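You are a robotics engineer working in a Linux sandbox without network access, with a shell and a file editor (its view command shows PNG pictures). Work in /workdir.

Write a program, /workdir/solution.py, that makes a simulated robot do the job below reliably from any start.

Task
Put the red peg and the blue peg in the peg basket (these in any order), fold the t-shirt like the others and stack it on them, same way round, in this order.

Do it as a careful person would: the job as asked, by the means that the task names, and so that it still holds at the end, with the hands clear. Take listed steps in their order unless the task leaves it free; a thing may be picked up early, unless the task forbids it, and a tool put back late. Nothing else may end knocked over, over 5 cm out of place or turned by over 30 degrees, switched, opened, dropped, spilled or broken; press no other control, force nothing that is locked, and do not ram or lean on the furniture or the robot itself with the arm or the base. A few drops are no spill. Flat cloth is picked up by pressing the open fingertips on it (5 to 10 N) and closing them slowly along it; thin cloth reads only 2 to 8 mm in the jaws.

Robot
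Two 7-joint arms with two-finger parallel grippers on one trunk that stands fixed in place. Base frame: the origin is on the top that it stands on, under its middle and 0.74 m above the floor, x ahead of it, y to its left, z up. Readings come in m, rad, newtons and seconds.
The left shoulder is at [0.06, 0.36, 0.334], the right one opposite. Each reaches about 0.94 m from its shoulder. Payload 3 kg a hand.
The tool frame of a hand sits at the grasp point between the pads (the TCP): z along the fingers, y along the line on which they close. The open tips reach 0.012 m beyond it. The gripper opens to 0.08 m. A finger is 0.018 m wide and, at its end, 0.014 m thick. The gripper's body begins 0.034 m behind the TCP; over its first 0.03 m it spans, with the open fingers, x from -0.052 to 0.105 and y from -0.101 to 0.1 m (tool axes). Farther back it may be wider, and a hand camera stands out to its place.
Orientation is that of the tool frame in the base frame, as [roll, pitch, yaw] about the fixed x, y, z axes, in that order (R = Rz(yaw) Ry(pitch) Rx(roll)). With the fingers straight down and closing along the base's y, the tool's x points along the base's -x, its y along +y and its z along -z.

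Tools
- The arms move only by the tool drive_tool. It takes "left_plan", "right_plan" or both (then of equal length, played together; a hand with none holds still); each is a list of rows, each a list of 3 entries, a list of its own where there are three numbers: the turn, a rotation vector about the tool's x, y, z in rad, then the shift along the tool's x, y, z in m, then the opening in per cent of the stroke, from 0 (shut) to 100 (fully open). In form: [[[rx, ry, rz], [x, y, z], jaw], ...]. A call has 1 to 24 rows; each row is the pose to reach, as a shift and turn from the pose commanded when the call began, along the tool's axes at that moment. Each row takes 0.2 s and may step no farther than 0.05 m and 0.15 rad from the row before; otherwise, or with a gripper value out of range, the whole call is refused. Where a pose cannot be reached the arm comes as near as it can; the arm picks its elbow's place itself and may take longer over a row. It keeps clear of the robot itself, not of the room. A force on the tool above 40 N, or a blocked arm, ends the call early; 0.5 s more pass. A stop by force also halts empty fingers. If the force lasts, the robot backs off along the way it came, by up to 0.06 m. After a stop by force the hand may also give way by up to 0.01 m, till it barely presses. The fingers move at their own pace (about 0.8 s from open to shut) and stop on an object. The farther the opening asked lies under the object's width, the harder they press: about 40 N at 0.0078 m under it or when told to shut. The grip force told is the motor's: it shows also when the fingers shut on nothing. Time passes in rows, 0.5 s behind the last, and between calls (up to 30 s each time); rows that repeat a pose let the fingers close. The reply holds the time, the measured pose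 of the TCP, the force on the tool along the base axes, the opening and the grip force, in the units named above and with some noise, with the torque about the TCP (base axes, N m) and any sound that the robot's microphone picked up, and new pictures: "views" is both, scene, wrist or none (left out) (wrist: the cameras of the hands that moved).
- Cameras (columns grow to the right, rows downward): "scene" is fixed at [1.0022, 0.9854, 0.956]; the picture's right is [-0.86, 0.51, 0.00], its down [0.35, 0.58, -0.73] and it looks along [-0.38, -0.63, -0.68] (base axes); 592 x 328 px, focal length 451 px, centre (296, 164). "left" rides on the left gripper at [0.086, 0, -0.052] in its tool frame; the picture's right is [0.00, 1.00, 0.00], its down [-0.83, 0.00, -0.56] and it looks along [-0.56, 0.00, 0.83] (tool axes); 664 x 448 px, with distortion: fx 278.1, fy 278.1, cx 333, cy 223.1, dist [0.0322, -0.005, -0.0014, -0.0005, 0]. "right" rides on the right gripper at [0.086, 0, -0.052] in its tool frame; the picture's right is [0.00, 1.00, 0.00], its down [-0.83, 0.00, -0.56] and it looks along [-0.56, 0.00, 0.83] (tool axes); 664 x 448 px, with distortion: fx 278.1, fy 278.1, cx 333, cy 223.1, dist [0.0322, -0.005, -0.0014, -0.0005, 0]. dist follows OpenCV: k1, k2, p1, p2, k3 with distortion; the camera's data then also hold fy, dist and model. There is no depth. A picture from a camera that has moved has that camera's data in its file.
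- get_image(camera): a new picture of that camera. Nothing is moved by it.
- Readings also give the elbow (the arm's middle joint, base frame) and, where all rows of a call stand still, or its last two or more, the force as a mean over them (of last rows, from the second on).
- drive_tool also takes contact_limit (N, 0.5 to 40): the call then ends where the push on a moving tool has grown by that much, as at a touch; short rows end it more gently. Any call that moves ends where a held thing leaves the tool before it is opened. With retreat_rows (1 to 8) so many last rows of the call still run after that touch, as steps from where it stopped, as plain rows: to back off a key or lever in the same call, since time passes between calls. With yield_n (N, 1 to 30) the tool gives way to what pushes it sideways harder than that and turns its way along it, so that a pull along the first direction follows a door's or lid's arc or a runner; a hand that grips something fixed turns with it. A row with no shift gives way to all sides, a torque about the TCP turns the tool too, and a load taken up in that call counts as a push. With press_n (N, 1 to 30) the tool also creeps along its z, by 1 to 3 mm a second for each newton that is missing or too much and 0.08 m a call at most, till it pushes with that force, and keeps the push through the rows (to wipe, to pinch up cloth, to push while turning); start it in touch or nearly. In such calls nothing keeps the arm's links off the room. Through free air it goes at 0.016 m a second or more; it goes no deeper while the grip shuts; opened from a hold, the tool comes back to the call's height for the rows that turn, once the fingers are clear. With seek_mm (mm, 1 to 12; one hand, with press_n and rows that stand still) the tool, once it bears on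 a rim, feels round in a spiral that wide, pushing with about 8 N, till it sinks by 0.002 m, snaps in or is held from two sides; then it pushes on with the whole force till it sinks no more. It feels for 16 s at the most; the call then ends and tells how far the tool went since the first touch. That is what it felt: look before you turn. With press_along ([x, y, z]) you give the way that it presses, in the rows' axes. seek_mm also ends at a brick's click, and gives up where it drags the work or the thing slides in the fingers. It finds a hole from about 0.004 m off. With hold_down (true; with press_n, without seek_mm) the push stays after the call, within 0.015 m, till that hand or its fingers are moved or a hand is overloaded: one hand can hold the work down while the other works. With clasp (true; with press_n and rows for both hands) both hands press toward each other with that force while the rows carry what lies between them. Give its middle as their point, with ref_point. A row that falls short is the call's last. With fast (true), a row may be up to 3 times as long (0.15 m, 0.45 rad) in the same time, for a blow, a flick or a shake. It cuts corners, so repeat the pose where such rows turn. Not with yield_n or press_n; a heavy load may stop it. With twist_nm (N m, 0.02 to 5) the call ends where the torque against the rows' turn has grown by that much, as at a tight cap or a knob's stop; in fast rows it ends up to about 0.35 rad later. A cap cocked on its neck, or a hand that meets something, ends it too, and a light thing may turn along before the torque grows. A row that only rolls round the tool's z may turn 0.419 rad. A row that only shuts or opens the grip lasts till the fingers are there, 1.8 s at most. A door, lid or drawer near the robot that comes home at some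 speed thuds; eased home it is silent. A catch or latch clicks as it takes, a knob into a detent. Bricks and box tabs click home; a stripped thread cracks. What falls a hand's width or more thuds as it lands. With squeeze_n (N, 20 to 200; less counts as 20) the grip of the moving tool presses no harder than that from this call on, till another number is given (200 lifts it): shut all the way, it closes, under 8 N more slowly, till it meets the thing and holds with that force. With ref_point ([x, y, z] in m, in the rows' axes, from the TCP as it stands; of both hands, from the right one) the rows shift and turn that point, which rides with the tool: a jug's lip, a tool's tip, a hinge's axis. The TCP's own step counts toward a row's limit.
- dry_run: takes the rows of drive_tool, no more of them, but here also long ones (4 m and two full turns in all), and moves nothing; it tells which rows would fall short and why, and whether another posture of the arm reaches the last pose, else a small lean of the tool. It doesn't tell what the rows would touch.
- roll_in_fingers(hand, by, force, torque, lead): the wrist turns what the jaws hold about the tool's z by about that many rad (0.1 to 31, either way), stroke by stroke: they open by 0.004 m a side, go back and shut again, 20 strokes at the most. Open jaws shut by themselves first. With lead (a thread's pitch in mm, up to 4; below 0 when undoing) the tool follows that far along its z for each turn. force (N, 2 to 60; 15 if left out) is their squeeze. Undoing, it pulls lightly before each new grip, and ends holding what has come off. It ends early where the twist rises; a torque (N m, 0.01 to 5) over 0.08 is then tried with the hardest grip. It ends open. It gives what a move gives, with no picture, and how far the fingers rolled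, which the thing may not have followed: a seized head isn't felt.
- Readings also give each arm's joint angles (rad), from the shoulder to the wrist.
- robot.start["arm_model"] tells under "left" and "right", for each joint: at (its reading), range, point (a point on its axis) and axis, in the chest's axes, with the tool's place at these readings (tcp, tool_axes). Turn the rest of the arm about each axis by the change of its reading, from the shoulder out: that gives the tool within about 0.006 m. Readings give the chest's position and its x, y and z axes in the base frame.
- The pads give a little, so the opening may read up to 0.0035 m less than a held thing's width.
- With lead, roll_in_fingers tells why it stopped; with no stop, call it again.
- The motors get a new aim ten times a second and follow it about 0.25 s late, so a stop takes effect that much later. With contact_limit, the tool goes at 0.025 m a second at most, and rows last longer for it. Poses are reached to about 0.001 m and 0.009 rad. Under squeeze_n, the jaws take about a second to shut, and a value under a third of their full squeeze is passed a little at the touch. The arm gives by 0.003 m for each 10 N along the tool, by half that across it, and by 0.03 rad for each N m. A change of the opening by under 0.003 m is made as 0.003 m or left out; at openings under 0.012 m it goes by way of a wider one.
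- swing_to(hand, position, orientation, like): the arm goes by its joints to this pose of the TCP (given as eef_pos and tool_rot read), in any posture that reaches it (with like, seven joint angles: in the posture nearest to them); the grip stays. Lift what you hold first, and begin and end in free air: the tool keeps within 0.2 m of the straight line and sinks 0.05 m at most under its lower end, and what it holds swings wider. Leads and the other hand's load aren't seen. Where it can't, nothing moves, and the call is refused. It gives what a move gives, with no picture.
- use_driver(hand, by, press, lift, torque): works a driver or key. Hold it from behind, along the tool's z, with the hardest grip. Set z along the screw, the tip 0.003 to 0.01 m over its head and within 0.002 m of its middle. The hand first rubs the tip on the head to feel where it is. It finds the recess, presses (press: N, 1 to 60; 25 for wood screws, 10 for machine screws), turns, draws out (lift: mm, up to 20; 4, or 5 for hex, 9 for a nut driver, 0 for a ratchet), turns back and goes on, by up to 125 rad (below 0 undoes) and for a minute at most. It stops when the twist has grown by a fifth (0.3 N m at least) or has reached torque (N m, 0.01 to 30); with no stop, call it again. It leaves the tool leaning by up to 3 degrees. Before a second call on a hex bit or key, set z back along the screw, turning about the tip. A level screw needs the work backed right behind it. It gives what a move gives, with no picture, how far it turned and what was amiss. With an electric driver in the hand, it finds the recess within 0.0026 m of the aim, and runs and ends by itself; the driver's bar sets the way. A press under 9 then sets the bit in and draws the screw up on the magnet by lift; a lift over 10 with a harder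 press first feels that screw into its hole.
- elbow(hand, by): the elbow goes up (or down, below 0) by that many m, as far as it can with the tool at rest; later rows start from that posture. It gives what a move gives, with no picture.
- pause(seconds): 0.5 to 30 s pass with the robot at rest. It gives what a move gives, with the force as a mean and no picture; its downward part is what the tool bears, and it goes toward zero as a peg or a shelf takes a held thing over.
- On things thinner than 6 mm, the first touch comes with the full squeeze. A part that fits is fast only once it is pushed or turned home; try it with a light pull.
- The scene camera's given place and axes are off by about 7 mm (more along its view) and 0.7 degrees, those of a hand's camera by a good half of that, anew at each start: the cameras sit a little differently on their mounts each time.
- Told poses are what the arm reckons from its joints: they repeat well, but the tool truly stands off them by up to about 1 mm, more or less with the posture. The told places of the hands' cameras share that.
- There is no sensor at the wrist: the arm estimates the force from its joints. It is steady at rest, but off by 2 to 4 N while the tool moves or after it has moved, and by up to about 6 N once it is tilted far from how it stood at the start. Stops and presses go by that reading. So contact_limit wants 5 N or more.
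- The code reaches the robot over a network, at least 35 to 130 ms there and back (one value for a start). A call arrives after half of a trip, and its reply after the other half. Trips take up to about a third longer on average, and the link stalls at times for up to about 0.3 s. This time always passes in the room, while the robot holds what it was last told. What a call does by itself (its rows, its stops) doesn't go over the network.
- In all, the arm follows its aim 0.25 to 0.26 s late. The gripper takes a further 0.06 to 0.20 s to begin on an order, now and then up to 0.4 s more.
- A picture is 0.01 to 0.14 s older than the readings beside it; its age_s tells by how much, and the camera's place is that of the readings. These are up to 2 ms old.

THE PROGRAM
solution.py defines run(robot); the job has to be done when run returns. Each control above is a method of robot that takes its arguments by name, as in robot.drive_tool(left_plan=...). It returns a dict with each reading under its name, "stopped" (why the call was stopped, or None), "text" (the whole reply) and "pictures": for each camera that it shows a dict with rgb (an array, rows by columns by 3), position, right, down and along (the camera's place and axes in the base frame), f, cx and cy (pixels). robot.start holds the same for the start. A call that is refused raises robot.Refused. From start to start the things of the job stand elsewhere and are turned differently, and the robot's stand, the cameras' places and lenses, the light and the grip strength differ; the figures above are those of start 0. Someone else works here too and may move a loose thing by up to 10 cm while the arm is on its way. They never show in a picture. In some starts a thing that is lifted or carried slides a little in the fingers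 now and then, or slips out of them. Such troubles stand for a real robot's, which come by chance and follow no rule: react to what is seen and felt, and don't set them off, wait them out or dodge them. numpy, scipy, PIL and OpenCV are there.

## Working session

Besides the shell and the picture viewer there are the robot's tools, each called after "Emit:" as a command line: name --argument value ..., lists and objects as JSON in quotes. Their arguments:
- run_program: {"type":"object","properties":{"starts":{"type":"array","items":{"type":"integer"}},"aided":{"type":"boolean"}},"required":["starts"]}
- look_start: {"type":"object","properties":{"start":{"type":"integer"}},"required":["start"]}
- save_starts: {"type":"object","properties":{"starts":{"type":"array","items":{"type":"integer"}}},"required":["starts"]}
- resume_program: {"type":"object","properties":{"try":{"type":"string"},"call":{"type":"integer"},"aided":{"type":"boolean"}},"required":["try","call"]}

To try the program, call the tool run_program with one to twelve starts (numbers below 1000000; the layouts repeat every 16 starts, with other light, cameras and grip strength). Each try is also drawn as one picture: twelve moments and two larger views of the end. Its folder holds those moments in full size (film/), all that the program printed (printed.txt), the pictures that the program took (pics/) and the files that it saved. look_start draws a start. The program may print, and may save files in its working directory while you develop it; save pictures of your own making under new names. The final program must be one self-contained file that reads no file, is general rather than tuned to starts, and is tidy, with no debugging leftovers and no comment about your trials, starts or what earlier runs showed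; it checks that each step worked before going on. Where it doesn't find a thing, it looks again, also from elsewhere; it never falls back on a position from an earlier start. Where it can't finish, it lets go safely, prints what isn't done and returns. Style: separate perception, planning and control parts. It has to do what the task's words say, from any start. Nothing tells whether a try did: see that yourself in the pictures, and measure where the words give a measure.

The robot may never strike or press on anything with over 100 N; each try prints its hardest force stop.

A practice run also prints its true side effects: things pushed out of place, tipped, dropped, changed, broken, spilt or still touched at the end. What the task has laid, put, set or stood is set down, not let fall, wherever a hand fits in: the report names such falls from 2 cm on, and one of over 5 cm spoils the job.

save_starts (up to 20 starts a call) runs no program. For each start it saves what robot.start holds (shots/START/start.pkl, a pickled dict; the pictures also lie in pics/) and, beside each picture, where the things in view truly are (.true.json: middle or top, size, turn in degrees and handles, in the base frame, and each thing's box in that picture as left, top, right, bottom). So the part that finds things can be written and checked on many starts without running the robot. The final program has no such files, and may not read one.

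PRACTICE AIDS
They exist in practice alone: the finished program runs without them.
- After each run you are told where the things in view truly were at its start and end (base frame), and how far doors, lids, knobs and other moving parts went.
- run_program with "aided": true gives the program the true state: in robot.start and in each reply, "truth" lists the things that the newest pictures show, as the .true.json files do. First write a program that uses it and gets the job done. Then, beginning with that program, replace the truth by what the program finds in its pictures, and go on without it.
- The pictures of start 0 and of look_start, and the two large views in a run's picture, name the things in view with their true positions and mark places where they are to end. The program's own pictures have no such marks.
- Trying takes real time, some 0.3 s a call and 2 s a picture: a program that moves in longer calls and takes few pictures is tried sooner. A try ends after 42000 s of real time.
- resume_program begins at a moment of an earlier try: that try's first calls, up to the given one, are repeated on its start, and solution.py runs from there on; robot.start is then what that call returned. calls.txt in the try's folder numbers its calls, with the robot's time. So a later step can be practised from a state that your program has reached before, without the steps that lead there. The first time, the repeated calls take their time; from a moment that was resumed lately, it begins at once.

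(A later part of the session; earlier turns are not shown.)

```bash
cd /workdir; md5sum solution.py final_v062.py; ls runs | tail -20; cat dev/lib.py; cat /tmp/h3.py
```

```text
eeeb16d8acb397cef6674837a9c557b9  solution.py
eeeb16d8acb397cef6674837a9c557b9  final_v062.py
060_start103
060_start107
060_start94
060_start97
061_start104
061_start106
061_start108
061_start98
062_start1600
062_start1601
062_start1603
062_start1604
062_start1605
062_start1606
062_start1607
062_start1609
062_start1610
062_start1611
062_start1613
062_start1615
import sys,glob,os,time; sys.path.insert(0,'/workdir/dev')
import vis; from vis import load,sheet,topuv,json
from PIL import Image
def log(*a): pass
exec(''.join(open(f).read() for f in sorted(glob.glob('/workdir/src/[abc]_*.py'))))
def lefts(run): return [x for x in sorted(glob.glob(f'/workdir/runs/{run}/pics/*left.png')) if not os.path.basename(x).startswith('000_')]
def truth(s):
    T={}
    for f in glob.glob(f'/workdir/shots/{s%16}/pics/*.true.json'):
        for t in json.load(open(f))['things']:
            if 'centre' in t and (t['name'] not in T or t['centre'][2]>T[t['name']]['centre'][2]): T[t['name']]=dict(t,uv=(BASE_TO_TABLE@t['centre'])[:2])
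    return T
class Canvas:
    def __init__(s,pic,box=(0.1,0.86,-0.52,0.18),res=0.002,z=0.004):
        s.box,s.res=box,res; s.im=topuv(pic,*box,res=res,z=z,grid=False)
    def px(s,p): p=np.asarray(p); return np.stack([(p[...,0]-s.box[0])/s.res,(s.box[3]-p[...,1])/s.res],-1).round().astype(np.int32)
    def line(s,pts,c=(0,255,255),closed=False): cv2.polylines(s.im,[s.px(np.array(pts))],closed,c,1)
    def dot(s,p,c=(255,0,0)): cv2.circle(s.im,tuple(int(x) for x in s.px(p)),3,c,-1)
    def text(s,t,row=0): cv2.putText(s.im,t,(3,14+14*row),0,0.45,(255,255,255),1)
import re
def runpic(run,n):
    d=glob.glob('/workdir/runs/%s*'%run)[0]
    calls=[int(l.split()[0]) for l in open(d+'/log.txt') if 'get_image' in l and l[0]!='#' and 'SCENE' not in l]
    fs=[f for f in sorted(glob.glob(d+'/pics/*left.png')) if not os.path.basename(f).startswith('000_')]
    return load(fs[len(fs)-len(calls)+calls.index(n)])
def runroom(run):
    L=open(glob.glob('/workdir/runs/%s*'%run)[0]+'/log.txt').read()
    m=np.array(eval(re.search(r'mount (\[.*?\])',L).group(1))); array=np.array
    return m, eval(re.search(r'(Room\(.*\))',L).group(1))
exec(open('/workdir/dev/lib.py').read())
out=[]
for r,n in (('059_start93',335),('059_start99',328),('059_start95',263)):
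    m,room=runroom(r); p=room.pile
    v=TopView(remounted(runpic(r,n),m),0.063,(0,0.01,0,0.01))
    a,b=np.meshgrid(np.arange(0.16,-0.16,-0.0006),np.arange(-0.15,0.15,0.0006),indexing='ij')
    im=v._resample(p.place(a,b))[0].astype(np.uint8).copy()
    px=lambda a,b:(int((b+0.15)/0.0006),int((0.16-a)/0.0006))
    cv2.rectangle(im,px(0.114,-0.095),px(-0.114,0.095),(0,255,255),1)
    out.append(im)
sheet(out,3,'/workdir/view/a.png')
```

```bash
cd /workdir; wc -l solution.py; grep -n "^def \|^class \|^    def \|^# " solution.py
```

```text
1526 solution.py
15:# ======================================================================================
16:# Geometry and sizes (m, rad)
17:# ======================================================================================
34:def vec(*values):
38:def at(place, z):
42:def norm(vector):
46:def unit(vector):
50:def heading(vector):
54:def direction(angle):
58:def perp(vector):
62:def wrap(angle):
67:class Frame:
73:    def along(self):
77:    def across(self):
80:    def place(self, a, b):
83:    def local(self, places):
86:    def encloses(self, places, length, width):
90:    def corners(self, length, width):
94:# ======================================================================================
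95:# Perception
96:# ======================================================================================
101:class TopView:
104:    def __init__(self, picture, height, box=(-0.2, 1.06, -0.56, 0.22), cell=0.002):
115:    def _resample(self, places):
130:    def _wood_colour(self):
141:    def cells(self, places):
144:    def sample(self, mask, places):
149:    def silhouette(self, footprint, top):
155:    def hull(self, places):
158:    def blobs(self, mask, least_area):
163:    def disc(self, radius):
166:    def opened(self, mask, radius):
169:    def closed(self, mask, radius):
172:    def cloth(self):
175:    def bundles(self):
181:class Peg:
186:def peg_patches(picture, colour, least_area):
195:def peg_lies_in(picture, colour, basket):
200:def find_peg(picture, colour):
210:def find_basket(picture, least_score=0.5):
230:def camera_axes(picture):
234:def remounted(picture, mount):
241:def fit_mount(sightings):
243:    def moved(picture, point, mount):
248:    def errors(scaled):
258:class Outline:
261:    def __init__(self, view, piece):
274:    def covers(self, places):
277:    def near(self, place, radius):
280:    def thickest_place(self):
284:    def farthest(self, way):
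287:    def tip_pairs(self):
293:    def length(self):
296:    def inward(self, place, radius=0.035):
300:    def sides(self, frame, a_from, a_to):
307:    def extent(self, frame, b_from, b_to):
311:    def box(self, collar_way):
320:def end_of(cloth, collar_way):
333:def find_pile(picture):
343:def find_shirt(picture, pile, basket, height=0.004):
354:def find_hem(shirt, in_front=False):
364:    def misfit(guess):
369:    def cost(guess):
384:def follow_hem(shirt, hem):
391:def faces_up(shirt, hem):
399:def unevenness(shirt, hem):
408:def flap_corners(shirt, held):
415:def side_edges(shirt, hem, side):
420:def side_point(shirt, hem, side, part):
431:def loose_parts(shirt, hem, side):
439:def chest_offset(picture, hem, drawn=0.0):
449:def misfolding(bundle, collar_way):
456:def find_stack(picture):
462:def misplacement(stack, pile):
469:# ======================================================================================
470:# Planning
471:# ======================================================================================
481:class Pose:
489:    def place(self):
493:    def wrist(self):
496:    def axes(self):
501:    def toward(self, goal, part):
505:    def gap_to(self, other):
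508:    def but(self, **changes):
511:    def at_height(self, z):
514:    def above(self, z):
517:    def shifted(self, way, dz=0.0):
521:def hand_underside(jaw):
527:def within_workspace(hand, place):
535:def azimuth(hand, place):
539:def easy_yaw(hand, place):
544:def unwrapped(hand, place, yaw):
548:def stretch(hand, pose):
556:def wrist_straight(hand, pose):
561:def leaned(pose, way, leans, suits):
567:def within_reach(hand, pose, limit=0.7):
572:def reaching(hand, point, yaw):
579:def roomy(hand, pose):
585:def mast_gap(pose):
590:def viewpoint(place, height, yaw=-np.pi / 2):
616:class Room:
622:    def middle(self):
627:    def clearance(self, pose):
637:    def on_board(self, pose):
643:    def pinch_pose(self, hand, place, closing, jaw, yaw_near=None, freedom=np.pi / 2):
666:    def peg_grip(self, peg):
681:    def tip_grip(self, hand, shirt, tip, bite, turn=0.0):
687:    def tip_grips(self, shirt, tips, bite):
690:    def corner_grip(self, hand, place, closing, turn):
693:    def hem_grips(self, shirt, hem):
699:def share_out(places, grip_at):
710:def line_of(grips):
716:def carry_line(grips, stations):
729:def hem_lay(room, grips):
743:def side_grip(room, shirt, hem, side, hand, part, jaw=0.028):
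754:def side_travel(grip, shirt, hem, side, part):
768:def side_fold(room, shirt, hem, side, loose, jaw):
778:def side_slide(room, hem):
786:def half_fold(strip, hem):
799:def seam_grips(room, shirt, hem):
808:def page_turn(room, grips):
815:def fold_arc(grip, travel, rise, end_height, count):
823:def pair_at(middle, angle, span, z, splay=(0.0, 0.0), lean=(0.0, 0.0), jaw=0.0):
830:def paths_through(pairs):
834:def pinch_pair(right, left, inward, roll, splay):
841:def fold_grips(pile, frame, width):
847:def grip_shift(pile):
853:def over_pile(pile, a, b, z, span, back):
865:def wrists_apart(pile, pair):
874:def laying_path(pile, span):
878:    def path(rear, back):
882:    def cost(choice):
892:def lean_aside(pile, poses):
896:def spin(frame, length):
905:def way_to_pile(pile, grips, along):
912:# ======================================================================================
913:# Control
914:# ======================================================================================
916:class Setback(Exception):
920:class Crowded(Setback):
924:class Arms:
927:    def __init__(self, robot):
933:    def call(self, control, **arguments):
941:    def opening(self, hand):
944:    def push(self, hand):
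948:    def holds(self, hand):
951:    def pose(self, hand):
958:    def play(self, rows, **options):
978:    def move(self, paths, step=0.046, tries=3, **options):
999:    def grip(self, hands, jaw, **options):
1002:    def pinch(self, grips, hover=0.14):
1023:    def sweep_off(self, ways):
1028:    def check_hold(self, hands):
1033:    def carry(self, paths, **options):
1037:    def twist(self, hand):
1042:    def raise_elbow(self, hand):
1048:    def go_home(self, twist=0.38):
1062:    def swing_home(self, hand):
1069:    def touch_down(self, hand, pose):
1077:    def slide(self, paths, force):
1086:    def picture(self):
1090:    def scene_picture(self):
1093:    def look_from(self, pose):
1099:# ======================================================================================
1100:# The job
1101:# ======================================================================================
1107:def survey_room(arms):
1122:def look_for(arms, name, find, views):
1132:def look_for_pile(arms):
1136:def look_for_basket(arms):
1140:def let_go(arms, room):
1159:def recover(arms, room, setback):
1164:def look_at_shirt(arms, room):
1177:class PegWork:
1182:    def __init__(self, arms, room):
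1185:    def do(self):
1202:    def pose_at(self, peg, z, jaw):
1205:    def pick(self, colour, picture):
1225:    def set_in_basket(self, others):
1251:class Spreading:
1259:    def __init__(self, arms, room):
1264:    def do(self):
1279:    def in_place(self, hem):
1282:    def lies_ready(self, shirt, hem):
1285:    def lay_anew(self, shirt, hem):
1315:    def take(self, grips):
1319:    def lay_heap(self, shirt):
1333:    def take_off_pile(self):
1349:    def draw_out(self, points, name):
1356:    def lay_by_tips(self, grips, name):
1367:    def lay_by_hem(self, grips):
1376:    def turn_over(self, shirt, hem):
1384:class Folding:
1387:    def __init__(self, arms, room):
1390:    def do(self, shirt, hem):
1395:    def draw_near(self, hem):
1403:    def lay_over(self, grips, travels, rise, height):
1409:    def fold_side(self, shirt, hem, side):
1428:    def fold_in_half(self, strip, hem):
1443:class Stacking:
1446:    def __init__(self, arms, room):
1450:    def do(self, slack):
1461:    def look_at_bundle(self, collar_heading, slack):
1467:    def turn_round(self, bundle, frame):
1470:    def lay_on_pile(self, bundle, frame):
1485:def fold_and_stack(arms, room):
1504:def run(robot):
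```

```bash
cd /workdir; sed -n 1,470p solution.py
```

```text
"""Put two pegs in their basket, fold a t-shirt and stack it on the folded ones.

Everything is reckoned in the table frame: u runs along the table's front edge from the pile to
the peg tray, v from that edge toward the robot, z up from the table top.
"""
import contextlib
import itertools
from dataclasses import dataclass, field, replace

import cv2
import numpy as np
from scipy import ndimage, optimize, signal, stats
from scipy.spatial.transform import Rotation

# ======================================================================================
# Geometry and sizes (m, rad)
# ======================================================================================

BASE_TO_TABLE = Rotation.from_euler("z", -np.pi / 4).as_matrix()
HANDS = ("left", "right")
SHOULDER = {"left": BASE_TO_TABLE @ [0.06, 0.36, 0.334], "right": BASE_TO_TABLE @ [0.06, -0.36, 0.334]}
FRONT_EDGE = -0.46
OPEN = 0.08

HEM_WIDTH, SHIRT_LENGTH = 0.345, 0.465
FOLDED_WIDTH, FOLDED_LENGTH = 0.19, 0.228
PILE_TOP = 0.051
BOARD_WIDTH, BOARD_LENGTH = 0.25, 0.3
PRINT_FROM_COLLAR = 0.176
BASKET_RADIUS, BASKET_RIM = 0.057, 0.056
PEG_MIDDLE = 0.019


def vec(*values):
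    return np.array(values, float)


def at(place, z):
    return vec(place[0], place[1], z)


def norm(vector):
    return float(np.linalg.norm(vector))


def unit(vector):
    return np.asarray(vector, float) / (norm(vector) + 1e-12)


def heading(vector):
    return float(np.arctan2(vector[1], vector[0]))


def direction(angle):
    return vec(np.cos(angle), np.sin(angle))


def perp(vector):
    return vec(-vector[1], vector[0])


def wrap(angle):
    return (angle + np.pi) % (2 * np.pi) - np.pi


@dataclass
class Frame:
    """Level axes of a garment: a runs toward the collar, b to the right of that."""
    origin: np.ndarray
    angle: float

    @property
    def along(self):
        return direction(self.angle)

    @property
    def across(self):
        return -perp(self.along)

    def place(self, a, b):
        return self.origin + np.multiply.outer(a, self.along) + np.multiply.outer(b, self.across)

    def local(self, places):
        return (places - self.origin) @ self.along, (places - self.origin) @ self.across

    def encloses(self, places, length, width):
        a, b = self.local(places)
        return (np.abs(a) < length / 2) & (np.abs(b) < width / 2)

    def corners(self, length, width):
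        return self.place(vec(-1, -1, 1, 1) * length / 2, vec(-1, 1, 1, -1) * width / 2)


# ======================================================================================
# Perception
# ======================================================================================

PILE_AREA = (-0.25, 0.45, -0.54, 0.04)


class TopView:
    """A camera picture resampled onto a level plane at a given height."""

    def __init__(self, picture, height, box=(-0.2, 1.06, -0.56, 0.22), cell=0.002):
        self.picture, self.height, self.cell = picture, height, cell
        self.corner = vec(box[0], box[2])
        self.places = np.dstack(np.meshgrid(np.arange(box[0], box[1], cell), np.arange(box[2], box[3], cell)))
        self.eye = BASE_TO_TABLE @ picture["position"]
        rgb, self.seen = self._resample(self.places)
        self.red, self.green, self.blue = np.log(cv2.GaussianBlur(rgb, (0, 0), 0.8) + 4).transpose(2, 0, 1)
        wood_yellow, wood_red = self._wood_colour()
        self.yellowness = self.green - self.blue - wood_yellow
        self.redness = self.red - self.green - wood_red

    def _resample(self, places):
        pic = self.picture
        rays = np.dstack([places, np.full(places.shape[:2], self.height)]) - self.eye
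        x, y, z = (rays @ (BASE_TO_TABLE @ pic[axis]) for axis in ("right", "down", "along"))
        x, y = x / np.maximum(z, 1e-3), y / np.maximum(z, 1e-3)
        k1, k2, p1, p2, k3 = pic["dist"] if pic.get("dist") is not None else np.zeros(5)
        r2 = np.minimum(x * x + y * y, 4.0)
        gain = 1 + r2 * (k1 + r2 * (k2 + r2 * k3))
        col = pic["cx"] + pic["f"] * (x * gain + 2 * p1 * x * y + p2 * (r2 + 2 * x * x))
        row = pic["cy"] + pic.get("fy", pic["f"]) * (y * gain + p1 * (r2 + 2 * y * y) + 2 * p2 * x * y)
        rows, cols = pic["rgb"].shape[:2]
        seen = (z > 0.01) & (col > 1) & (col < cols - 2) & (row > 1) & (row < rows - 2)
        col, row = (np.where(seen, c, -9).astype(np.float32) for c in (col, row))
        return cv2.remap(pic["rgb"].astype(np.float32), col, row, cv2.INTER_LINEAR), seen

    def _wood_colour(self):
        """Colour ratios of the bare table in this picture, which carry the camera's colour cast."""
        table = np.dstack(np.meshgrid(np.arange(0.05, 1.0, 0.01), np.arange(FRONT_EDGE + 0.02, 0.12, 0.01)))
        rgb, seen = self._resample(table)
        red, green, blue = np.log(rgb[seen] + 4).T
        warm = (green - blue > 0.15) & (red - green > 0.08)
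        if warm.sum() < 20:
            return 0.4, 0.25
        wood = warm & (green - blue < np.percentile((green - blue)[warm], 15) + 0.2)
        return np.median((green - blue)[wood]), np.median((red - green)[wood])

    def cells(self, places):
        return np.round((np.asarray(places) - self.corner) / self.cell).astype(np.int32)

    def sample(self, mask, places):
        col, row = np.moveaxis(self.cells(places), -1, 0)
        inside = (col >= 0) & (col < mask.shape[1]) & (row >= 0) & (row < mask.shape[0])
        return mask[np.where(inside, row, 0), np.where(inside, col, 0)] & inside

    def silhouette(self, footprint, top):
        """The cells that an upright body with this footprint covers in the picture."""
        layers = [self.eye[:2] + (footprint - self.eye[:2]) * (self.eye[2] - self.height) / (self.eye[2] - z)
                  for z in (0.0, top)]
        return self.hull(np.vstack(layers))

    def hull(self, places):
        return cv2.fillConvexPoly(np.zeros(self.seen.shape, np.uint8), cv2.convexHull(self.cells(places)), 1) > 0

    def blobs(self, mask, least_area):
        labels, count = ndimage.label(mask)
        areas = np.bincount(labels.ravel(), minlength=count + 1)[1:] * self.cell ** 2
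        return [labels == i + 1 for i in np.argsort(-areas) if areas[i] >= least_area]

    def disc(self, radius):
        return cv2.getStructuringElement(cv2.MORPH_ELLIPSE, (2 * int(round(radius / self.cell)) + 1,) * 2)

    def opened(self, mask, radius):
        return cv2.morphologyEx(mask.astype(np.uint8), cv2.MORPH_OPEN, self.disc(radius)) > 0

    def closed(self, mask, radius):
        return cv2.morphologyEx(mask.astype(np.uint8), cv2.MORPH_CLOSE, self.disc(radius)) > 0

    def cloth(self):
        return self.opened(self.seen & (self.yellowness > 0.46) & (self.redness < 0.3), 0.004)

    def bundles(self):
        """The outlines of what may be folded shirts, the largest first."""
        return [Outline(self, self.hull(self.places[blob])) for blob in self.blobs(self.closed(self.cloth(), 0.014), 0.025)]


@dataclass
class Peg:
    place: np.ndarray
    axis: float


def peg_patches(picture, colour, least_area):
    view = TopView(picture, PEG_MIDDLE, box=(0.3, 1.06, -0.52, 0.2), cell=0.0012)
    if colour == "red":
        mask = (view.redness > 0.42) & (view.yellowness < 0.25)
    else:
        mask = (view.redness < -0.4) & (view.yellowness < -0.55)
    return [view.places[blob] for blob in view.blobs(view.closed(mask & view.seen, 0.005), least_area)]


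def peg_lies_in(picture, colour, basket):
    patches = peg_patches(picture, colour, 1e-4)
    return bool(patches) and norm(patches[0].mean(0) - basket) < BASKET_RADIUS - 0.015


def find_peg(picture, colour):
    for places in peg_patches(picture, colour, 2.5e-4):
        axis = np.linalg.eigh(np.cov(places.T))[1][:, 1]
        frame = Frame(places.mean(0), heading(axis))
        a, b = frame.local(places)
        if 0.045 < np.ptp(a) < 0.1 and np.ptp(b) < 0.045:
            return Peg(frame.place((a.min() + a.max()) / 2, 0.0), frame.angle)
    return None


def find_basket(picture, least_score=0.5):
    """The centre of the basket's rim: the place round which edges form a circle of its size."""
    view = TopView(picture, BASKET_RIM, box=(0.5, 1.06, -0.5, 0.14), cell=0.0015)
    edges = 0
    for channel in (view.green, view.yellowness):
        smooth = cv2.GaussianBlur(channel.astype(np.float32), (0, 0), 1.0)
        slope = np.gradient(smooth, axis=1) + 1j * np.gradient(smooth, axis=0)
        edges = edges + slope ** 2
    edges = edges / (np.abs(edges) + 0.012 ** 2) * ndimage.binary_erosion(view.seen, iterations=5)
    steps = np.arange(-45, 46) * view.cell
    offsets = steps[None, :] + 1j * steps[:, None]
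    ring = np.exp(-0.5 * ((np.abs(offsets) - (BASKET_RADIUS - 0.004)) / 0.003) ** 2)
    score = signal.fftconvolve(edges, ring * np.exp(-2j * np.angle(offsets)) / ring.sum(), mode="same").real
    best = np.unravel_index(np.argmax(score), score.shape)
    if score[best] < least_score:
        return None
    weights = np.maximum(score - 0.8 * score[best], 0) * (np.linalg.norm(view.places - view.places[best], axis=2) < 0.01)
    return np.tensordot(weights, view.places, 2) / weights.sum()


def camera_axes(picture):
    return np.column_stack([picture[axis] for axis in ("right", "down", "along")])


def remounted(picture, mount):
    """The picture with its camera shifted by mount[:3] and turned by mount[3:], in the camera's axes."""
    axes = camera_axes(picture)
    right, down, along = (axes @ Rotation.from_rotvec(mount[3:]).as_matrix()).T
    return dict(picture, position=picture["position"] + axes @ mount[:3], right=right, down=down, along=along)


def fit_mount(sightings):
    """How a camera sits on its mount, from lists of (picture, point seen), one list for each landmark."""
    def moved(picture, point, mount):
        true = remounted(picture, mount)
        ray = camera_axes(true) @ camera_axes(picture).T @ (BASE_TO_TABLE.T @ point - picture["position"])
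        return (true["position"] + ray * (point[2] - true["position"][2]) / ray[2])[:2]

    def errors(scaled):
        mount = scaled * spread
        places = [np.array([moved(*sighting, mount) for sighting in landmark]) for landmark in sightings if landmark]
        scatter = np.concatenate([(group - np.median(group, axis=0)).ravel() for group in places] + [[]]) / 0.001
        return np.concatenate([scaled, np.sign(scatter) * np.sqrt(9 * np.log1p(scatter ** 2 / 9))])

    spread = np.repeat([0.003, 0.006], 3)
    return optimize.least_squares(errors, np.zeros(6)).x * spread


class Outline:
    """A piece of cloth as it lies, seen from above."""

    def __init__(self, view, piece):
        self.view = view
        self.mask = ndimage.binary_fill_holes(piece)
        cloth = piece & view.cloth()
        self.places = view.places[self.mask]
        self.area = len(self.places) * view.cell ** 2
        self.centre = self.places.mean(0)
        contour = max(cv2.findContours(self.mask.astype(np.uint8), cv2.RETR_EXTERNAL, cv2.CHAIN_APPROX_NONE)[0], key=len)
        self.border = ndimage.gaussian_filter1d(view.corner + contour[:, 0] * view.cell, 1.5, axis=0, mode="wrap")
        dark = self.mask & (view.yellowness < 0.25) & (view.green < np.median(view.green[cloth]) - 0.45)
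        prints = view.blobs(view.opened(dark, 0.006), 0.0012)
        self.print_place = view.places[prints[0]].mean(0) if prints else None

    def covers(self, places):
        return self.view.sample(self.mask, places)

    def near(self, place, radius):
        return self.places[np.linalg.norm(self.places - place, axis=1) < radius]

    def thickest_place(self):
        depth = ndimage.distance_transform_edt(self.mask)
        return self.view.places[np.unravel_index(np.argmax(depth), depth.shape)]

    def farthest(self, way):
        return self.border[np.argmax(self.border @ way)]

    def tip_pairs(self):
        """Pairs of the outline's outermost corners, those that lie farthest apart first."""
        hull = cv2.convexHull(self.border.astype(np.float32))
        tips = cv2.approxPolyDP(hull, 0.008, True)[:, 0].astype(float)
        return sorted(itertools.combinations(tips, 2), key=lambda pair: -norm(pair[0] - pair[1]))

    def length(self):
        return norm(np.subtract(*self.tip_pairs()[0]))

    def inward(self, place, radius=0.035):
        """The way into the cloth from a point on its border."""
        return unit(self.near(place, radius).mean(0) - place)

    def sides(self, frame, a_from, a_to):
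        """Where the cloth ends on the left and on the right (b), typically, within a band of a."""
        a, b = frame.local(self.places)
        rows = [b[np.abs(a - level) < 0.002] for level in np.arange(a_from, a_to, 0.005)]
        rows = [(row.min(), row.max()) for row in rows if len(row)]
        return np.median(rows, axis=0) if rows else np.zeros(2)

    def extent(self, frame, b_from, b_to):
        """Where the cloth begins and ends (a), typically, within a band of b."""
        return self.sides(Frame(frame.origin, frame.angle + np.pi / 2), -b_to, -b_from)

    def box(self, collar_way):
        """The smallest rectangle round the cloth, its a axis toward collar_way: frame, length, width."""
        centre, _, degrees = cv2.minAreaRect(self.border.astype(np.float32))
        angle = max(np.radians(degrees + 90 * np.arange(4)), key=lambda x: direction(x) @ collar_way)
        frame = Frame(vec(*centre), wrap(angle))
        a, b = frame.local(self.border)
        return frame, np.ptp(a), np.ptp(b)


def end_of(cloth, collar_way):
    """The frame in the middle of a folded shirt's edge that is farthest from the collar, and that edge's width."""
    frame = cloth.box(collar_way)[0]
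    levels, bands = np.arange(0.03, 0.19, 0.01), np.arange(-0.05, 0.051, 0.01)
    for _ in range(3):
        edge = cloth.extent(frame, -0.05, 0.05)[0]
        sides = np.array([cloth.sides(frame, edge + a - 0.004, edge + a + 0.004) for a in levels])
        ends = [cloth.extent(frame, b - 0.004, b + 0.004)[0] for b in bands]
        veer = stats.theilslopes(sides.mean(1), levels).slope - stats.theilslopes(ends, bands).slope
        frame = Frame(frame.place(edge, np.median(sides[:5].mean(1))), frame.angle - veer / 2)
    return frame, float(np.median(np.ptp(sides[:5], axis=1)))


def find_pile(picture):
    """The frame of the folded shirts: their middle, with a toward the collars."""
    for pile in TopView(picture, PILE_TOP - 0.004, PILE_AREA).bundles():
        if pile.print_place is not None:
            frame, length, width = pile.box(pile.centre - pile.print_place)
            if abs(length - FOLDED_LENGTH) < 0.035 and abs(width - FOLDED_WIDTH - 0.015) < 0.035:
                return Frame(frame.place(0.0, frame.local(pile.print_place)[1]), frame.angle)
    return None


def find_shirt(picture, pile, basket, height=0.004):
    """The loose shirt: the yellow cloth that is neither the pile nor the basket."""
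    view = TopView(picture, height)
    rim = basket + (BASKET_RADIUS + 0.01) * direction(np.linspace(0, 2 * np.pi, 24)).T
    others = view.silhouette(rim, BASKET_RIM)
    others |= view.silhouette(pile.corners(FOLDED_LENGTH + 0.04, FOLDED_WIDTH + 0.045), PILE_TOP)
    cloth = view.opened(view.cloth() & ~others, 0.004)
    pieces = view.blobs(view.closed(cloth, 0.012), 0.008)
    return Outline(view, pieces[0]) if pieces else None


def find_hem(shirt, in_front=False):
    """The frame of the hem, if the outline has a straight edge of its length with square corners.

    Of two such edges the one that faces the front is taken. A hem that is known to lie along the
    front, or that of a widely opened shirt, may be less neat.
    """
    a, b = np.meshgrid(np.arange(-0.042, 0.15, 0.006), np.arange(-0.219, 0.22, 0.006))
    model = (a > 0) & (np.abs(b) < HEM_WIDTH / 2)
    soft = cv2.GaussianBlur(shirt.mask.astype(np.float32), (0, 0), 2)

    def misfit(guess):
        col, row = np.moveaxis((Frame(guess[:2], guess[2]).place(a, b) - shirt.view.corner) / shirt.view.cell, -1, 0)
        seen = cv2.remap(soft, col.astype(np.float32), row.astype(np.float32), cv2.INTER_LINEAR)
        return np.abs(seen - model).sum() / model.sum()

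    def cost(guess):
        return misfit(guess) + 0.04 * abs(wrap(guess[2] - np.pi / 2))

    corners = cv2.approxPolyDP(shirt.border.astype(np.float32), 0.012, True)[:, 0].astype(float)
    guesses = [vec(*(p + q) / 2, heading(perp(q - p))) for p in corners for q in corners
               if 0.25 < norm(q - p) < 0.4 and (abs(heading(q - p)) < 0.6 or not in_front)]
    fits = [optimize.minimize(misfit, guess, method="Nelder-Mead",
                              options=dict(initial_simplex=guess + np.vstack([np.zeros(3), np.diag([0.01, 0.01, 0.06])]),
                                           xatol=5e-4, fatol=1e-3))
            for guess in sorted(guesses, key=cost)[:3]]
    least_area, most_misfit = (0.07, 0.2) if in_front else (0.085, 0.15 if shirt.area > 0.11 else 0.125)
    best = min((fit.x for fit in fits if fit.fun < most_misfit and shirt.area > least_area), key=cost, default=None)
    return None if best is None else Frame(best[:2], wrap(best[2]))


def follow_hem(shirt, hem):
    """The frame of the hem after the shirt has been slid sideways, from the far side seam."""
    levels = np.arange(0.03, 0.23, 0.01)
    slope, seam = np.polyfit(levels, [shirt.sides(hem, a - 0.004, a + 0.004)[1] for a in levels], 1)
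    return Frame(hem.place(0.0, seam - HEM_WIDTH / 2), hem.angle - slope)


def faces_up(shirt, hem):
    """Whether the chest print shows where the hem says it would."""
    if shirt.print_place is None:
        return False
    a, b = hem.local(shirt.print_place)
    return 0.2 < a < 0.35 and abs(b) < 0.06


def unevenness(shirt, hem):
    """By how much the body of the shirt falls short, at worst, of lying fully open."""
    widths = [np.ptp(shirt.sides(hem, a, a + 0.05)) for a in (0.02, 0.1, 0.18)]
    bands = ((-0.13, -0.09, 0.432), (-0.07, -0.04, 0.455), (0.04, 0.07, 0.455), (0.09, 0.13, 0.432))
    sleeves = np.abs(shirt.sides(hem, 0.31, 0.36))
    return max(HEM_WIDTH - 0.005 - min(widths), (0.205 - sleeves.min()) / 2,
               *(top - shirt.extent(hem, b0, b1)[1] for b0, b1, top in bands))


def flap_corners(shirt, held):
    """The corner that hung lowest between two held points, and the held end that is farther from it."""
    ends = [shirt.farthest(way) for way in (unit(held[0] - held[1]), unit(held[1] - held[0]))]
    tip = shirt.farthest(vec(0, -1))
    return tip, max(ends, key=lambda end: norm(end - tip))


def side_edges(shirt, hem, side):
    """How far the far (+1) or near (-1) edge is from the middle at the hem, at the waist and at the sleeves."""
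    return np.array([side * shirt.sides(hem, *band)[(side + 1) // 2] for band in ((0.02, 0.07), (0.17, 0.25), (0.31, 0.38))])


def side_point(shirt, hem, side, part):
    """The point of the far (+1) or near (-1) edge at the shoulder, at the cuff, or just above the hem's corner."""
    a, b = hem.local(shirt.border)
    if part == "shoulder":
        return shirt.border[np.argmax(np.where(a > 0.36, side * b, -1))]
    if part == "cuff":
        return shirt.border[np.argmax(np.where((a > 0.26) & (a < 0.4), side * b - 6 * (a - 0.325) ** 2, -1))]
    corner = a[np.argmax(side * b - 1.5 * a)]
    return hem.place(corner + 0.022, shirt.sides(hem, corner + 0.01, corner + 0.033)[(side + 1) // 2])


def loose_parts(shirt, hem, side):
    """The parts of the far (+1) or near (-1) side that are not folded in yet."""
    corner, waist, sleeve = side_edges(shirt, hem, side)
    shoulder = side * hem.local(side_point(shirt, hem, side, "shoulder"))[1]
    loose = [part for part, edge in (("cuff", sleeve), ("corner", corner)) if edge > 0.125]
    return loose or ["shoulder"] * bool(shoulder > max(waist, FOLDED_WIDTH / 2) + 0.016)


def chest_offset(picture, hem, drawn=0.0):
    """How far the chest of the folded strip lies to the side of the hem's axis; nan if it does not show."""
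    view = TopView(picture, 0.008)
    a, b = hem.local(view.places)
    band = (np.abs(a + drawn - 0.365) < 0.04) & (np.abs(b) < 0.16)
    cloth = band & (view.yellowness > 0.65 * np.median(view.yellowness[band & (np.abs(b) < 0.06)]))
    pieces = [b[view.hull(view.places[piece])] for piece in view.blobs(view.opened(cloth, 0.008), 0.009)]
    return next((piece.mean() for piece in pieces if abs(np.ptp(piece) - FOLDED_WIDTH) < 0.045), np.nan)


def misfolding(bundle, collar_way):
    """By how much a folded shirt's outline differs from the size of the others."""
    frame, width = end_of(bundle, collar_way)
    a, b = frame.local(bundle.border)
    return max(abs(np.ptp(a) - FOLDED_LENGTH), np.ptp(b) - FOLDED_WIDTH, FOLDED_WIDTH - width)


def find_stack(picture):
    """The outline of the pile with the new shirt face up on it."""
    bundles = TopView(picture, PILE_TOP + 0.012, PILE_AREA).bundles()
    return next((stack for stack in bundles if stack.print_place is not None), None)


def misplacement(stack, pile):
    """By how much the top shirt is off the pile's middle or reaches over its edges."""
    a, b = pile.local(stack.border)
    offset = vec(*pile.local(stack.print_place)) - vec(FOLDED_LENGTH / 2 - PRINT_FROM_COLLAR, 0)
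    return max(np.abs(a).max() - FOLDED_LENGTH / 2, np.abs(b).max() - FOLDED_WIDTH / 2, *np.abs(offset))


# ======================================================================================
# Planning
```

```bash
cd /workdir; sed -n 1095,1526p solution.py
```

```text
            self.move({"left": [self.pose("left").above(0.16), pose]}, tries=1)
        return self.picture()


# ======================================================================================
# The job
# ======================================================================================

PEG_COLOURS = ("red", "blue")
SLACKS = (0.0, 0.002, 0.005, 0.03)  # how much more each further folding of the shirt may be off


def survey_room(arms):
    """Find the pile and the basket, and learn from them how the camera sits on its mount."""
    arms.go_home()
    pictures = [arms.picture()]
    pile_picture = look_for_pile(arms)[0]
    pictures += [arms.look_from(view) for view in TURNED_VIEWS + TRAY_VIEWS[:1]]
    baskets = [(picture, find_basket(picture)) for picture in pictures]
    sightings = [[(picture, at(place, BASKET_RIM)) for picture, place in baskets if place is not None]]
    for colour in PEG_COLOURS:
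        pegs = [(picture, find_peg(picture, colour)) for picture in pictures]
        sightings.append([(picture, at(peg.place, PEG_MIDDLE)) for picture, peg in pegs if peg])
    arms.mount = fit_mount(sightings)
    return Room(find_pile(remounted(pile_picture, arms.mount)) or look_for_pile(arms)[1], look_for_basket(arms)[1])


def look_for(arms, name, find, views):
    """The first picture from these views that shows a thing, and what was found in it."""
    for view in views:
        picture = arms.look_from(view.but(jaw=0.0) if arms.holds("left") else view)
        found = find(picture)
        if found is not None:
            return picture, found
    raise Setback(f"the {name} is nowhere to be seen")


def look_for_pile(arms):
    return look_for(arms, "pile", find_pile, PILE_VIEWS)


def look_for_basket(arms):
    return look_for(arms, "basket", find_basket, TRAY_VIEWS)


def let_go(arms, room):
    """Lower whatever the hands hold onto the free part of the table, and open them."""
    holding = [hand for hand in HANDS if arms.holds(hand)]
    for hand in reversed(HANDS):
        with contextlib.suppress(Setback):
            pose = arms.pose(hand)
            if holding[:1] == [hand] and pose.point[2] > 0.06:
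                place = np.clip(pose.place, vec(room.middle - 0.04, -0.3), vec(room.middle + 0.08, -0.18))
                yaw = easy_yaw(hand, place)
                arms.move({hand: [pose.above(0.14), reaching(hand, at(place, max(pose.point[2], 0.14)), yaw),
                                  reaching(hand, at(place, 0.09), yaw)]})
                arms.touch_down(hand, reaching(hand, at(place, 0.025), yaw))
        with contextlib.suppress(Setback):
            if arms.jaw[hand] < 0.03:
                arms.grip([hand], 0.04)
            if hand == "right" and "left" in holding:
                arms.move({hand: [arms.pose(hand).above(0.2), RIGHT_REST]})


def recover(arms, room, setback):
    print("setback:", str(setback)[:120])
    let_go(arms, room)


def look_at_shirt(arms, room):
    """The shirt's outline, seen with the hands out of the way; notes on the way what has been moved."""
    arms.go_home()
    picture = arms.picture()
    basket, pile = find_basket(picture), find_pile(picture)
    if basket is not None:
        room.basket = basket
    if pile is not None and norm(pile.origin - room.pile.origin) > 0.03:
        room.pile = pile
    shirt = find_shirt(picture, room.pile, room.basket)
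    return shirt or look_for(arms, "shirt", lambda seen: find_shirt(seen, room.pile, room.basket), SHIRT_VIEWS)[1]


class PegWork:
    """Puts the pegs in the basket with the left hand."""

    GRIP_HEIGHT, CARRY_HEIGHT = 0.027, 0.083

    def __init__(self, arms, room):
        self.arms, self.room = arms, room

    def do(self):
        """Returns the colours of the pegs that are not in the basket in the end."""
        missing, misses = list(PEG_COLOURS), 0
        for _ in range(9):
            try:
                picture, self.room.basket = look_for_basket(self.arms)
                missing = [colour for colour in PEG_COLOURS if not peg_lies_in(picture, colour, self.room.basket)]
                if not missing:
                    break
                others = [find_peg(picture, colour) for colour in PEG_COLOURS if colour not in missing]
                self.pick(missing[misses // 2 % len(missing)], picture)
                self.set_in_basket([peg for peg in others if peg])
            except Setback as setback:
                misses += 1
                recover(self.arms, self.room, setback)
        return missing

    def pose_at(self, peg, z, jaw):
        return self.room.peg_grip(peg).at_height(z).but(jaw=jaw)

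    def pick(self, colour, picture):
        arms = self.arms
        peg = find_peg(picture, colour)
        for _ in range(3):
            peg = peg or look_for(arms, colour + " peg", lambda seen: find_peg(seen, colour), TRAY_VIEWS)[1]
            hover = self.pose_at(peg, 0.1, 0.045)
            arms.move({"left": [hover]})
            peg = find_peg(arms.picture(), colour)
            if peg and norm(peg.place - hover.place) < 0.012:
                break
        else:
            raise Setback(f"the {colour} peg does not lie still")
        arms.move({"left": [self.pose_at(peg, 0.045, 0.04)]}, step=0.025)
        arms.touch_down("left", self.pose_at(peg, 0.012, 0.04))
        grip = self.pose_at(peg, min(arms.pose("left").point[2] + 0.005, self.GRIP_HEIGHT), 0.04)
        arms.play({"left": [grip, grip, grip.but(jaw=0.0)]})
        if not 0.006 < arms.opening("left") < 0.028:
            raise Setback(f"the {colour} peg is not in the jaws")
        arms.carry({"left": [arms.pose("left").at_height(self.CARRY_HEIGHT)]}, step=0.025)

    def set_in_basket(self, others):
        arms, room = self.arms, self.room
        axis = others[0].axis if others else arms.pose("left").yaw
        side = perp(direction(axis))
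        if others and (others[0].place - room.basket) @ side > 0:
            side = -side
        for _ in range(3):
            above = self.pose_at(Peg(room.basket + 0.012 * side, axis), self.CARRY_HEIGHT, 0.0)
            arms.carry({"left": [above]}, step=0.035)
            seen = find_basket(arms.picture(), least_score=0.25)
            if seen is not None and norm(seen - room.basket) < 0.007:
                break
            aim, room.basket = room.basket, look_for_basket(arms)[1]
            if norm(room.basket - aim) < 0.005:
                arms.carry({"left": [above]})
                break
        else:
            raise Setback("the basket does not stand still")
        low = above.at_height(0.044 if others else 0.037)
        if not arms.touch_down("left", low) and arms.pose("left").point[2] > 0.056:
            arms.move({"left": [above]})
            raise Setback("the peg met something on its way into the basket")
        arms.grip(["left"], arms.opening("left") + 0.01)
        arms.move({"left": [arms.pose("left").at_height(0.12)]}, step=0.025)


class Spreading:
    """Gets the shirt to lie flat on its face, with the hem along the table's front edge.

    Hung from any point and drawn out, a shirt ends in a hem corner or a sleeve. Hung from that, it
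    ends in the corner diagonally opposite. Held by this diagonal its lowest flap is the other
    sleeve, held by both sleeves it shows a clean hem, and held by the hem it falls open.
    """

    def __init__(self, arms, room):
        self.arms, self.room = arms, room
        self.last_lay, self.held = None, None
        self.lines = self.hem_lays = self.misses = 0

    def do(self):
        """Returns the flat shirt's outline and the frame of its hem."""
        for _ in range(40):
            try:
                shirt = look_at_shirt(self.arms, self.room)
                hem = find_hem(shirt, in_front=self.last_lay == "page")
                if hem and self.lies_ready(shirt, hem):
                    return shirt, hem
                self.lay_anew(shirt, hem)
                self.misses = 0
            except Setback as setback:
                self.misses += 1
                recover(self.arms, self.room, setback)
        raise Setback("the shirt could not be spread out")

    def in_place(self, hem):
        return norm(hem.origin - vec(self.room.middle, HEM_LINE)) < 0.035 and abs(hem.angle - np.pi / 2) < 0.12

    def lies_ready(self, shirt, hem):
        return self.in_place(hem) and not faces_up(shirt, hem) and unevenness(shirt, hem) < 0.009 + 0.003 * self.hem_lays

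    def lay_anew(self, shirt, hem):
        """Make the most advanced of the lays that the shirt's state and the arms' reach allow."""
        room, bite = self.room, 0.018 + 0.008 * min(self.misses, 2)
        if self.misses < 2:
            if hem and self.last_lay == "hem" and self.in_place(hem):
                if faces_up(shirt, hem):
                    return self.turn_over(shirt, hem)
                cuffs = [side_point(shirt, hem, side, "cuff") for side in (1, -1)]
                grips = self.hem_lays < 5 and room.tip_grips(shirt, cuffs, bite)
                if grips:
                    return self.lay_by_tips(grips, "sleeves")
            grips = hem and self.hem_lays < 5 and room.hem_grips(shirt, hem)
            if grips:
                return self.lay_by_hem(grips)
            grips = self.last_lay == "diagonal" and room.tip_grips(shirt, flap_corners(shirt, self.held), bite)
            if grips:
                return self.lay_by_tips(grips, "sleeves")
            if self.last_lay not in (None, "heap") and self.hem_lays < 5:
                for tips in shirt.tip_pairs():
                    grips = norm(np.subtract(*tips)) > 0.48 - 0.012 * self.lines and room.tip_grips(shirt, tips, bite)
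                    if grips:
                        return self.lay_by_tips(grips, "diagonal")
        ends = [tip for pair in shirt.tip_pairs() for tip in sorted(pair, key=sum, reverse=self.misses % 4 > 1)]
        grip = next(filter(None, (room.tip_grip("left", shirt, tip, bite) for tip in ends)), None)
        if grip is None or self.misses % 5 == 4 or (self.last_lay is None and shirt.length() < 0.32):
            return self.lay_heap(shirt)
        self.take({"left": grip})
        self.draw_out(LONG_LAY, "line")
        self.lines, self.hem_lays = self.lines + 1, 0

    def take(self, grips):
        self.arms.pinch(grips)
        self.last_lay = None

    def lay_heap(self, shirt):
        arms = self.arms
        grip = self.room.pinch_pose("left", shirt.thickest_place(), vec(1, 0), 0.06)
        if grip is None:
            raise Setback("the shirt is out of reach")
        arms.move({"left": [grip.at_height(0.2), grip.at_height(0.075)]})
        arms.grip(["left"], 0.0)
        if arms.opening("left") < 0.002:
            arms.grip(["left"], grip.jaw)
            arms.touch_down("left", grip)
            arms.grip(["left"], 0.0)
        arms.check_hold(["left"])
        self.draw_out(SHORT_LAY, "heap")

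    def take_off_pile(self):
        """Draw a badly laid shirt off the pile, unless it lies on the table for the most part."""
        arms, room = self.arms, self.room
        arms.go_home()
        loose = find_shirt(arms.picture(), room.pile, room.basket)
        if loose and loose.area > 0.03:
            return
        for place in room.pile.place(vec(-0.06, 0.02, -0.09), vec(0.05, 0.06, 0.02)):
            grip = Pose(at(place, PILE_TOP + 0.013), -np.pi / 2, jaw=0.05)
            arms.move({"left": [grip.at_height(0.16), grip.at_height(0.1)]})
            arms.touch_down("left", grip)
            arms.grip(["left"], 0.0)
            if arms.holds("left"):
                arms.carry({"left": [grip.but(jaw=0.0).shifted((0.05, 0), 0.15)]})
                return self.draw_out(SHORT_LAY, "heap")

    def draw_out(self, points, name):
        """Let the shirt hang from the left hand and lay it in a line, its lowest corner at the end."""
        arms = self.arms
        arms.carry({"left": [arms.pose("left").at_height(0.25)] + [reaching("left", point, -1.2) for point in points]})
        arms.grip(["left"], 0.06)
        self.last_lay = name

    def lay_by_tips(self, grips, name):
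        """Hang the shirt between both hands and lay it down toward the robot."""
        self.take(grips)
        (u0, v0), angle, span = line_of(grips)
        u = max(self.room.middle, 0.23 + span / 2)
        paths = carry_line(grips, [(u0, v0, 0.25, angle), (u, -0.3, 0.44, 0), (u, -0.37, 0.42, 0), (u, -0.37, 0.35, 0),
                                   (u, -0.06, 0.07, 0), (u, -0.03, 0.03, 0)])
        self.arms.carry(paths)
        self.arms.grip(HANDS, 0.05)
        self.last_lay, self.held = name, [path[-1].place for path in paths.values()]

    def lay_by_hem(self, grips):
        """Hang the shirt by its hem and lay it down toward the front edge."""
        self.take(grips)
        self.hem_lays += 1
        for paths in hem_lay(self.room, grips):
            self.arms.carry(paths)
        self.arms.sweep_off(dict.fromkeys(HANDS, vec(0, -0.03)))
        self.last_lay = "hem"

    def turn_over(self, shirt, hem):
        grips = seam_grips(self.room, shirt, hem)
        self.take(grips)
        self.arms.carry(page_turn(self.room, grips))
        self.arms.grip(HANDS, 0.03)
        self.last_lay, self.hem_lays = "page", 0


class Folding:
    """Folds the flat shirt: both sides in, then the hem up to the collar."""

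    def __init__(self, arms, room):
        self.arms, self.room = arms, room

    def do(self, shirt, hem):
        self.fold_side(shirt, hem, -1)
        shirt, hem = self.draw_near(hem)
        self.fold_in_half(self.fold_side(shirt, hem, 1), hem)

    def draw_near(self, hem):
        """Slide the shirt toward the right arm; returns its outline and the frame of its hem afterwards."""
        paths = side_slide(self.room, hem)
        if paths:
            self.arms.slide(paths, 6)
        shirt = look_at_shirt(self.arms, self.room)
        return shirt, follow_hem(shirt, hem)

    def lay_over(self, grips, travels, rise, height):
        count = int(max(map(norm, travels.values())) / 0.035) + 3
        self.arms.carry({hand: [within_reach(hand, pose) for pose in fold_arc(grip, travels[hand], rise, height, count)]
                         for hand, grip in grips.items()})
        self.arms.grip(grips, 0.016)

    def fold_side(self, shirt, hem, side):
        """Fold in the far (+1) or the near (-1) side; what springs back or slips is folded again."""
        jaw = 0.028
        for _ in range(5):
            loose = loose_parts(shirt, hem, side)
            if not loose:
                break
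            try:
                grips, travels = side_fold(self.room, shirt, hem, side, loose, jaw)
                self.arms.pinch(grips)
                self.lay_over(grips, travels, RISE, 0.026)
            except Setback as setback:
                jaw += 0.01
                recover(self.arms, self.room, setback)
            shirt = look_at_shirt(self.arms, self.room)
        if np.abs(side_edges(shirt, hem, side) - FOLDED_WIDTH / 2).max() > 0.03:
            raise Setback("a side is not folded where it should be")
        return shirt

    def fold_in_half(self, strip, hem):
        """Draw the strip toward the front edge and lay its hem on the chest, which may have swung aside by then."""
        arms = self.arms
        grips, travels = half_fold(strip, hem)
        before = chest_offset(arms.scene_picture(), hem)
        arms.pinch(grips)
        drawn = {hand: Pose(at(grip.place - DRAW * hem.along, 0.024), grip.yaw, grip.lean - 0.08 * hem.along, 0.0)
                 for hand, grip in grips.items()}
        arms.carry({hand: [within_reach(hand, pose)] for hand, pose in drawn.items()}, step=0.025)
        swing = chest_offset(arms.scene_picture(), hem, DRAW) - before
        if abs(swing) < 0.04:
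            travels = {hand: travel + swing * hem.across for hand, travel in travels.items()}
        self.lay_over(drawn, travels, 0.72, 0.036)


class Stacking:
    """Turns the folded shirt round, lifts it by its fold and lays it face up on the pile."""

    def __init__(self, arms, room):
        self.arms, self.room = arms, room
        self.reached_pile = False

    def do(self, slack):
        """Returns by how much the shirt is out of place on the pile."""
        arms, room = self.arms, self.room
        self.turn_round(*self.look_at_bundle(np.pi / 2, slack))
        arms.go_home()
        room.pile = look_for_pile(arms)[1]
        self.lay_on_pile(*self.look_at_bundle(PICKUP.angle, slack))
        above = viewpoint(np.maximum(room.pile.origin, vec(0.09, -1)), 0.44)
        stack = look_for(arms, "shirt's front", find_stack, [above] + PILE_VIEWS)[1]
        return misplacement(stack, room.pile)

    def look_at_bundle(self, collar_heading, slack):
        bundle = look_at_shirt(self.arms, self.room)
        if misfolding(bundle, direction(collar_heading)) > 0.025 + slack:
            raise Setback("the bundle is not of the others' size")
        return bundle, end_of(bundle, direction(collar_heading))[0]

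    def turn_round(self, bundle, frame):
        self.arms.slide(spin(frame, bundle.extent(frame, -0.05, 0.05)[1]), 8)

    def lay_on_pile(self, bundle, frame):
        arms, pile = self.arms, self.room.pile
        grips = fold_grips(pile, frame, np.ptp(bundle.sides(frame, 0.03, 0.07)))
        lift, *legs = way_to_pile(pile, grips, frame.along)
        arms.pinch(grips)
        arms.carry(paths_through(lift), step=0.027)
        arms.raise_elbow("left")
        self.reached_pile = True
        for leg in legs:
            arms.carry(paths_through(leg + leg[-1:]), step=0.027)
        arms.grip(HANDS, 0.022)
        arms.move({hand: [arms.pose(hand).shifted(-0.015 * pile.along, 0.05)] for hand in HANDS}, step=0.02)
        arms.go_home()


def fold_and_stack(arms, room):
    """Tells whether the shirt lies neatly on the pile; one that does not is shaken out and folded anew."""
    stacking = Stacking(arms, room)
    for slack in SLACKS:
        try:
            spreading = Spreading(arms, room)
            if stacking.reached_pile:
                spreading.take_off_pile()
            shirt, hem = spreading.do()
            stacking = Stacking(arms, room)
            Folding(arms, room).do(shirt, hem)
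            if stacking.do(slack) < min(0.022 + slack, 0.025):
                return True
            print("setback: the shirt does not lie square on the pile")
        except Setback as setback:
            recover(arms, room, setback)
    return False


def run(robot):
    arms = Arms(robot)
    for _ in range(2):
        try:
            room = survey_room(arms)
            break
        except Setback as setback:
            print("setback:", setback)
    else:
        print("Not done: the pegs are not in the basket and the t-shirt is not folded.")
        return
    pegs = PegWork(arms, room)
    pegs.do()
    stacked = fold_and_stack(arms, room)
    with contextlib.suppress(Setback):
        arms.go_home()
    missing = pegs.do()
    with contextlib.suppress(Setback):
        arms.go_home()
    for colour in missing:
        print(f"Not done: the {colour} peg is not in the basket.")
    if not stacked:
        print("Not done: the t-shirt does not lie neatly folded on the pile.")
```

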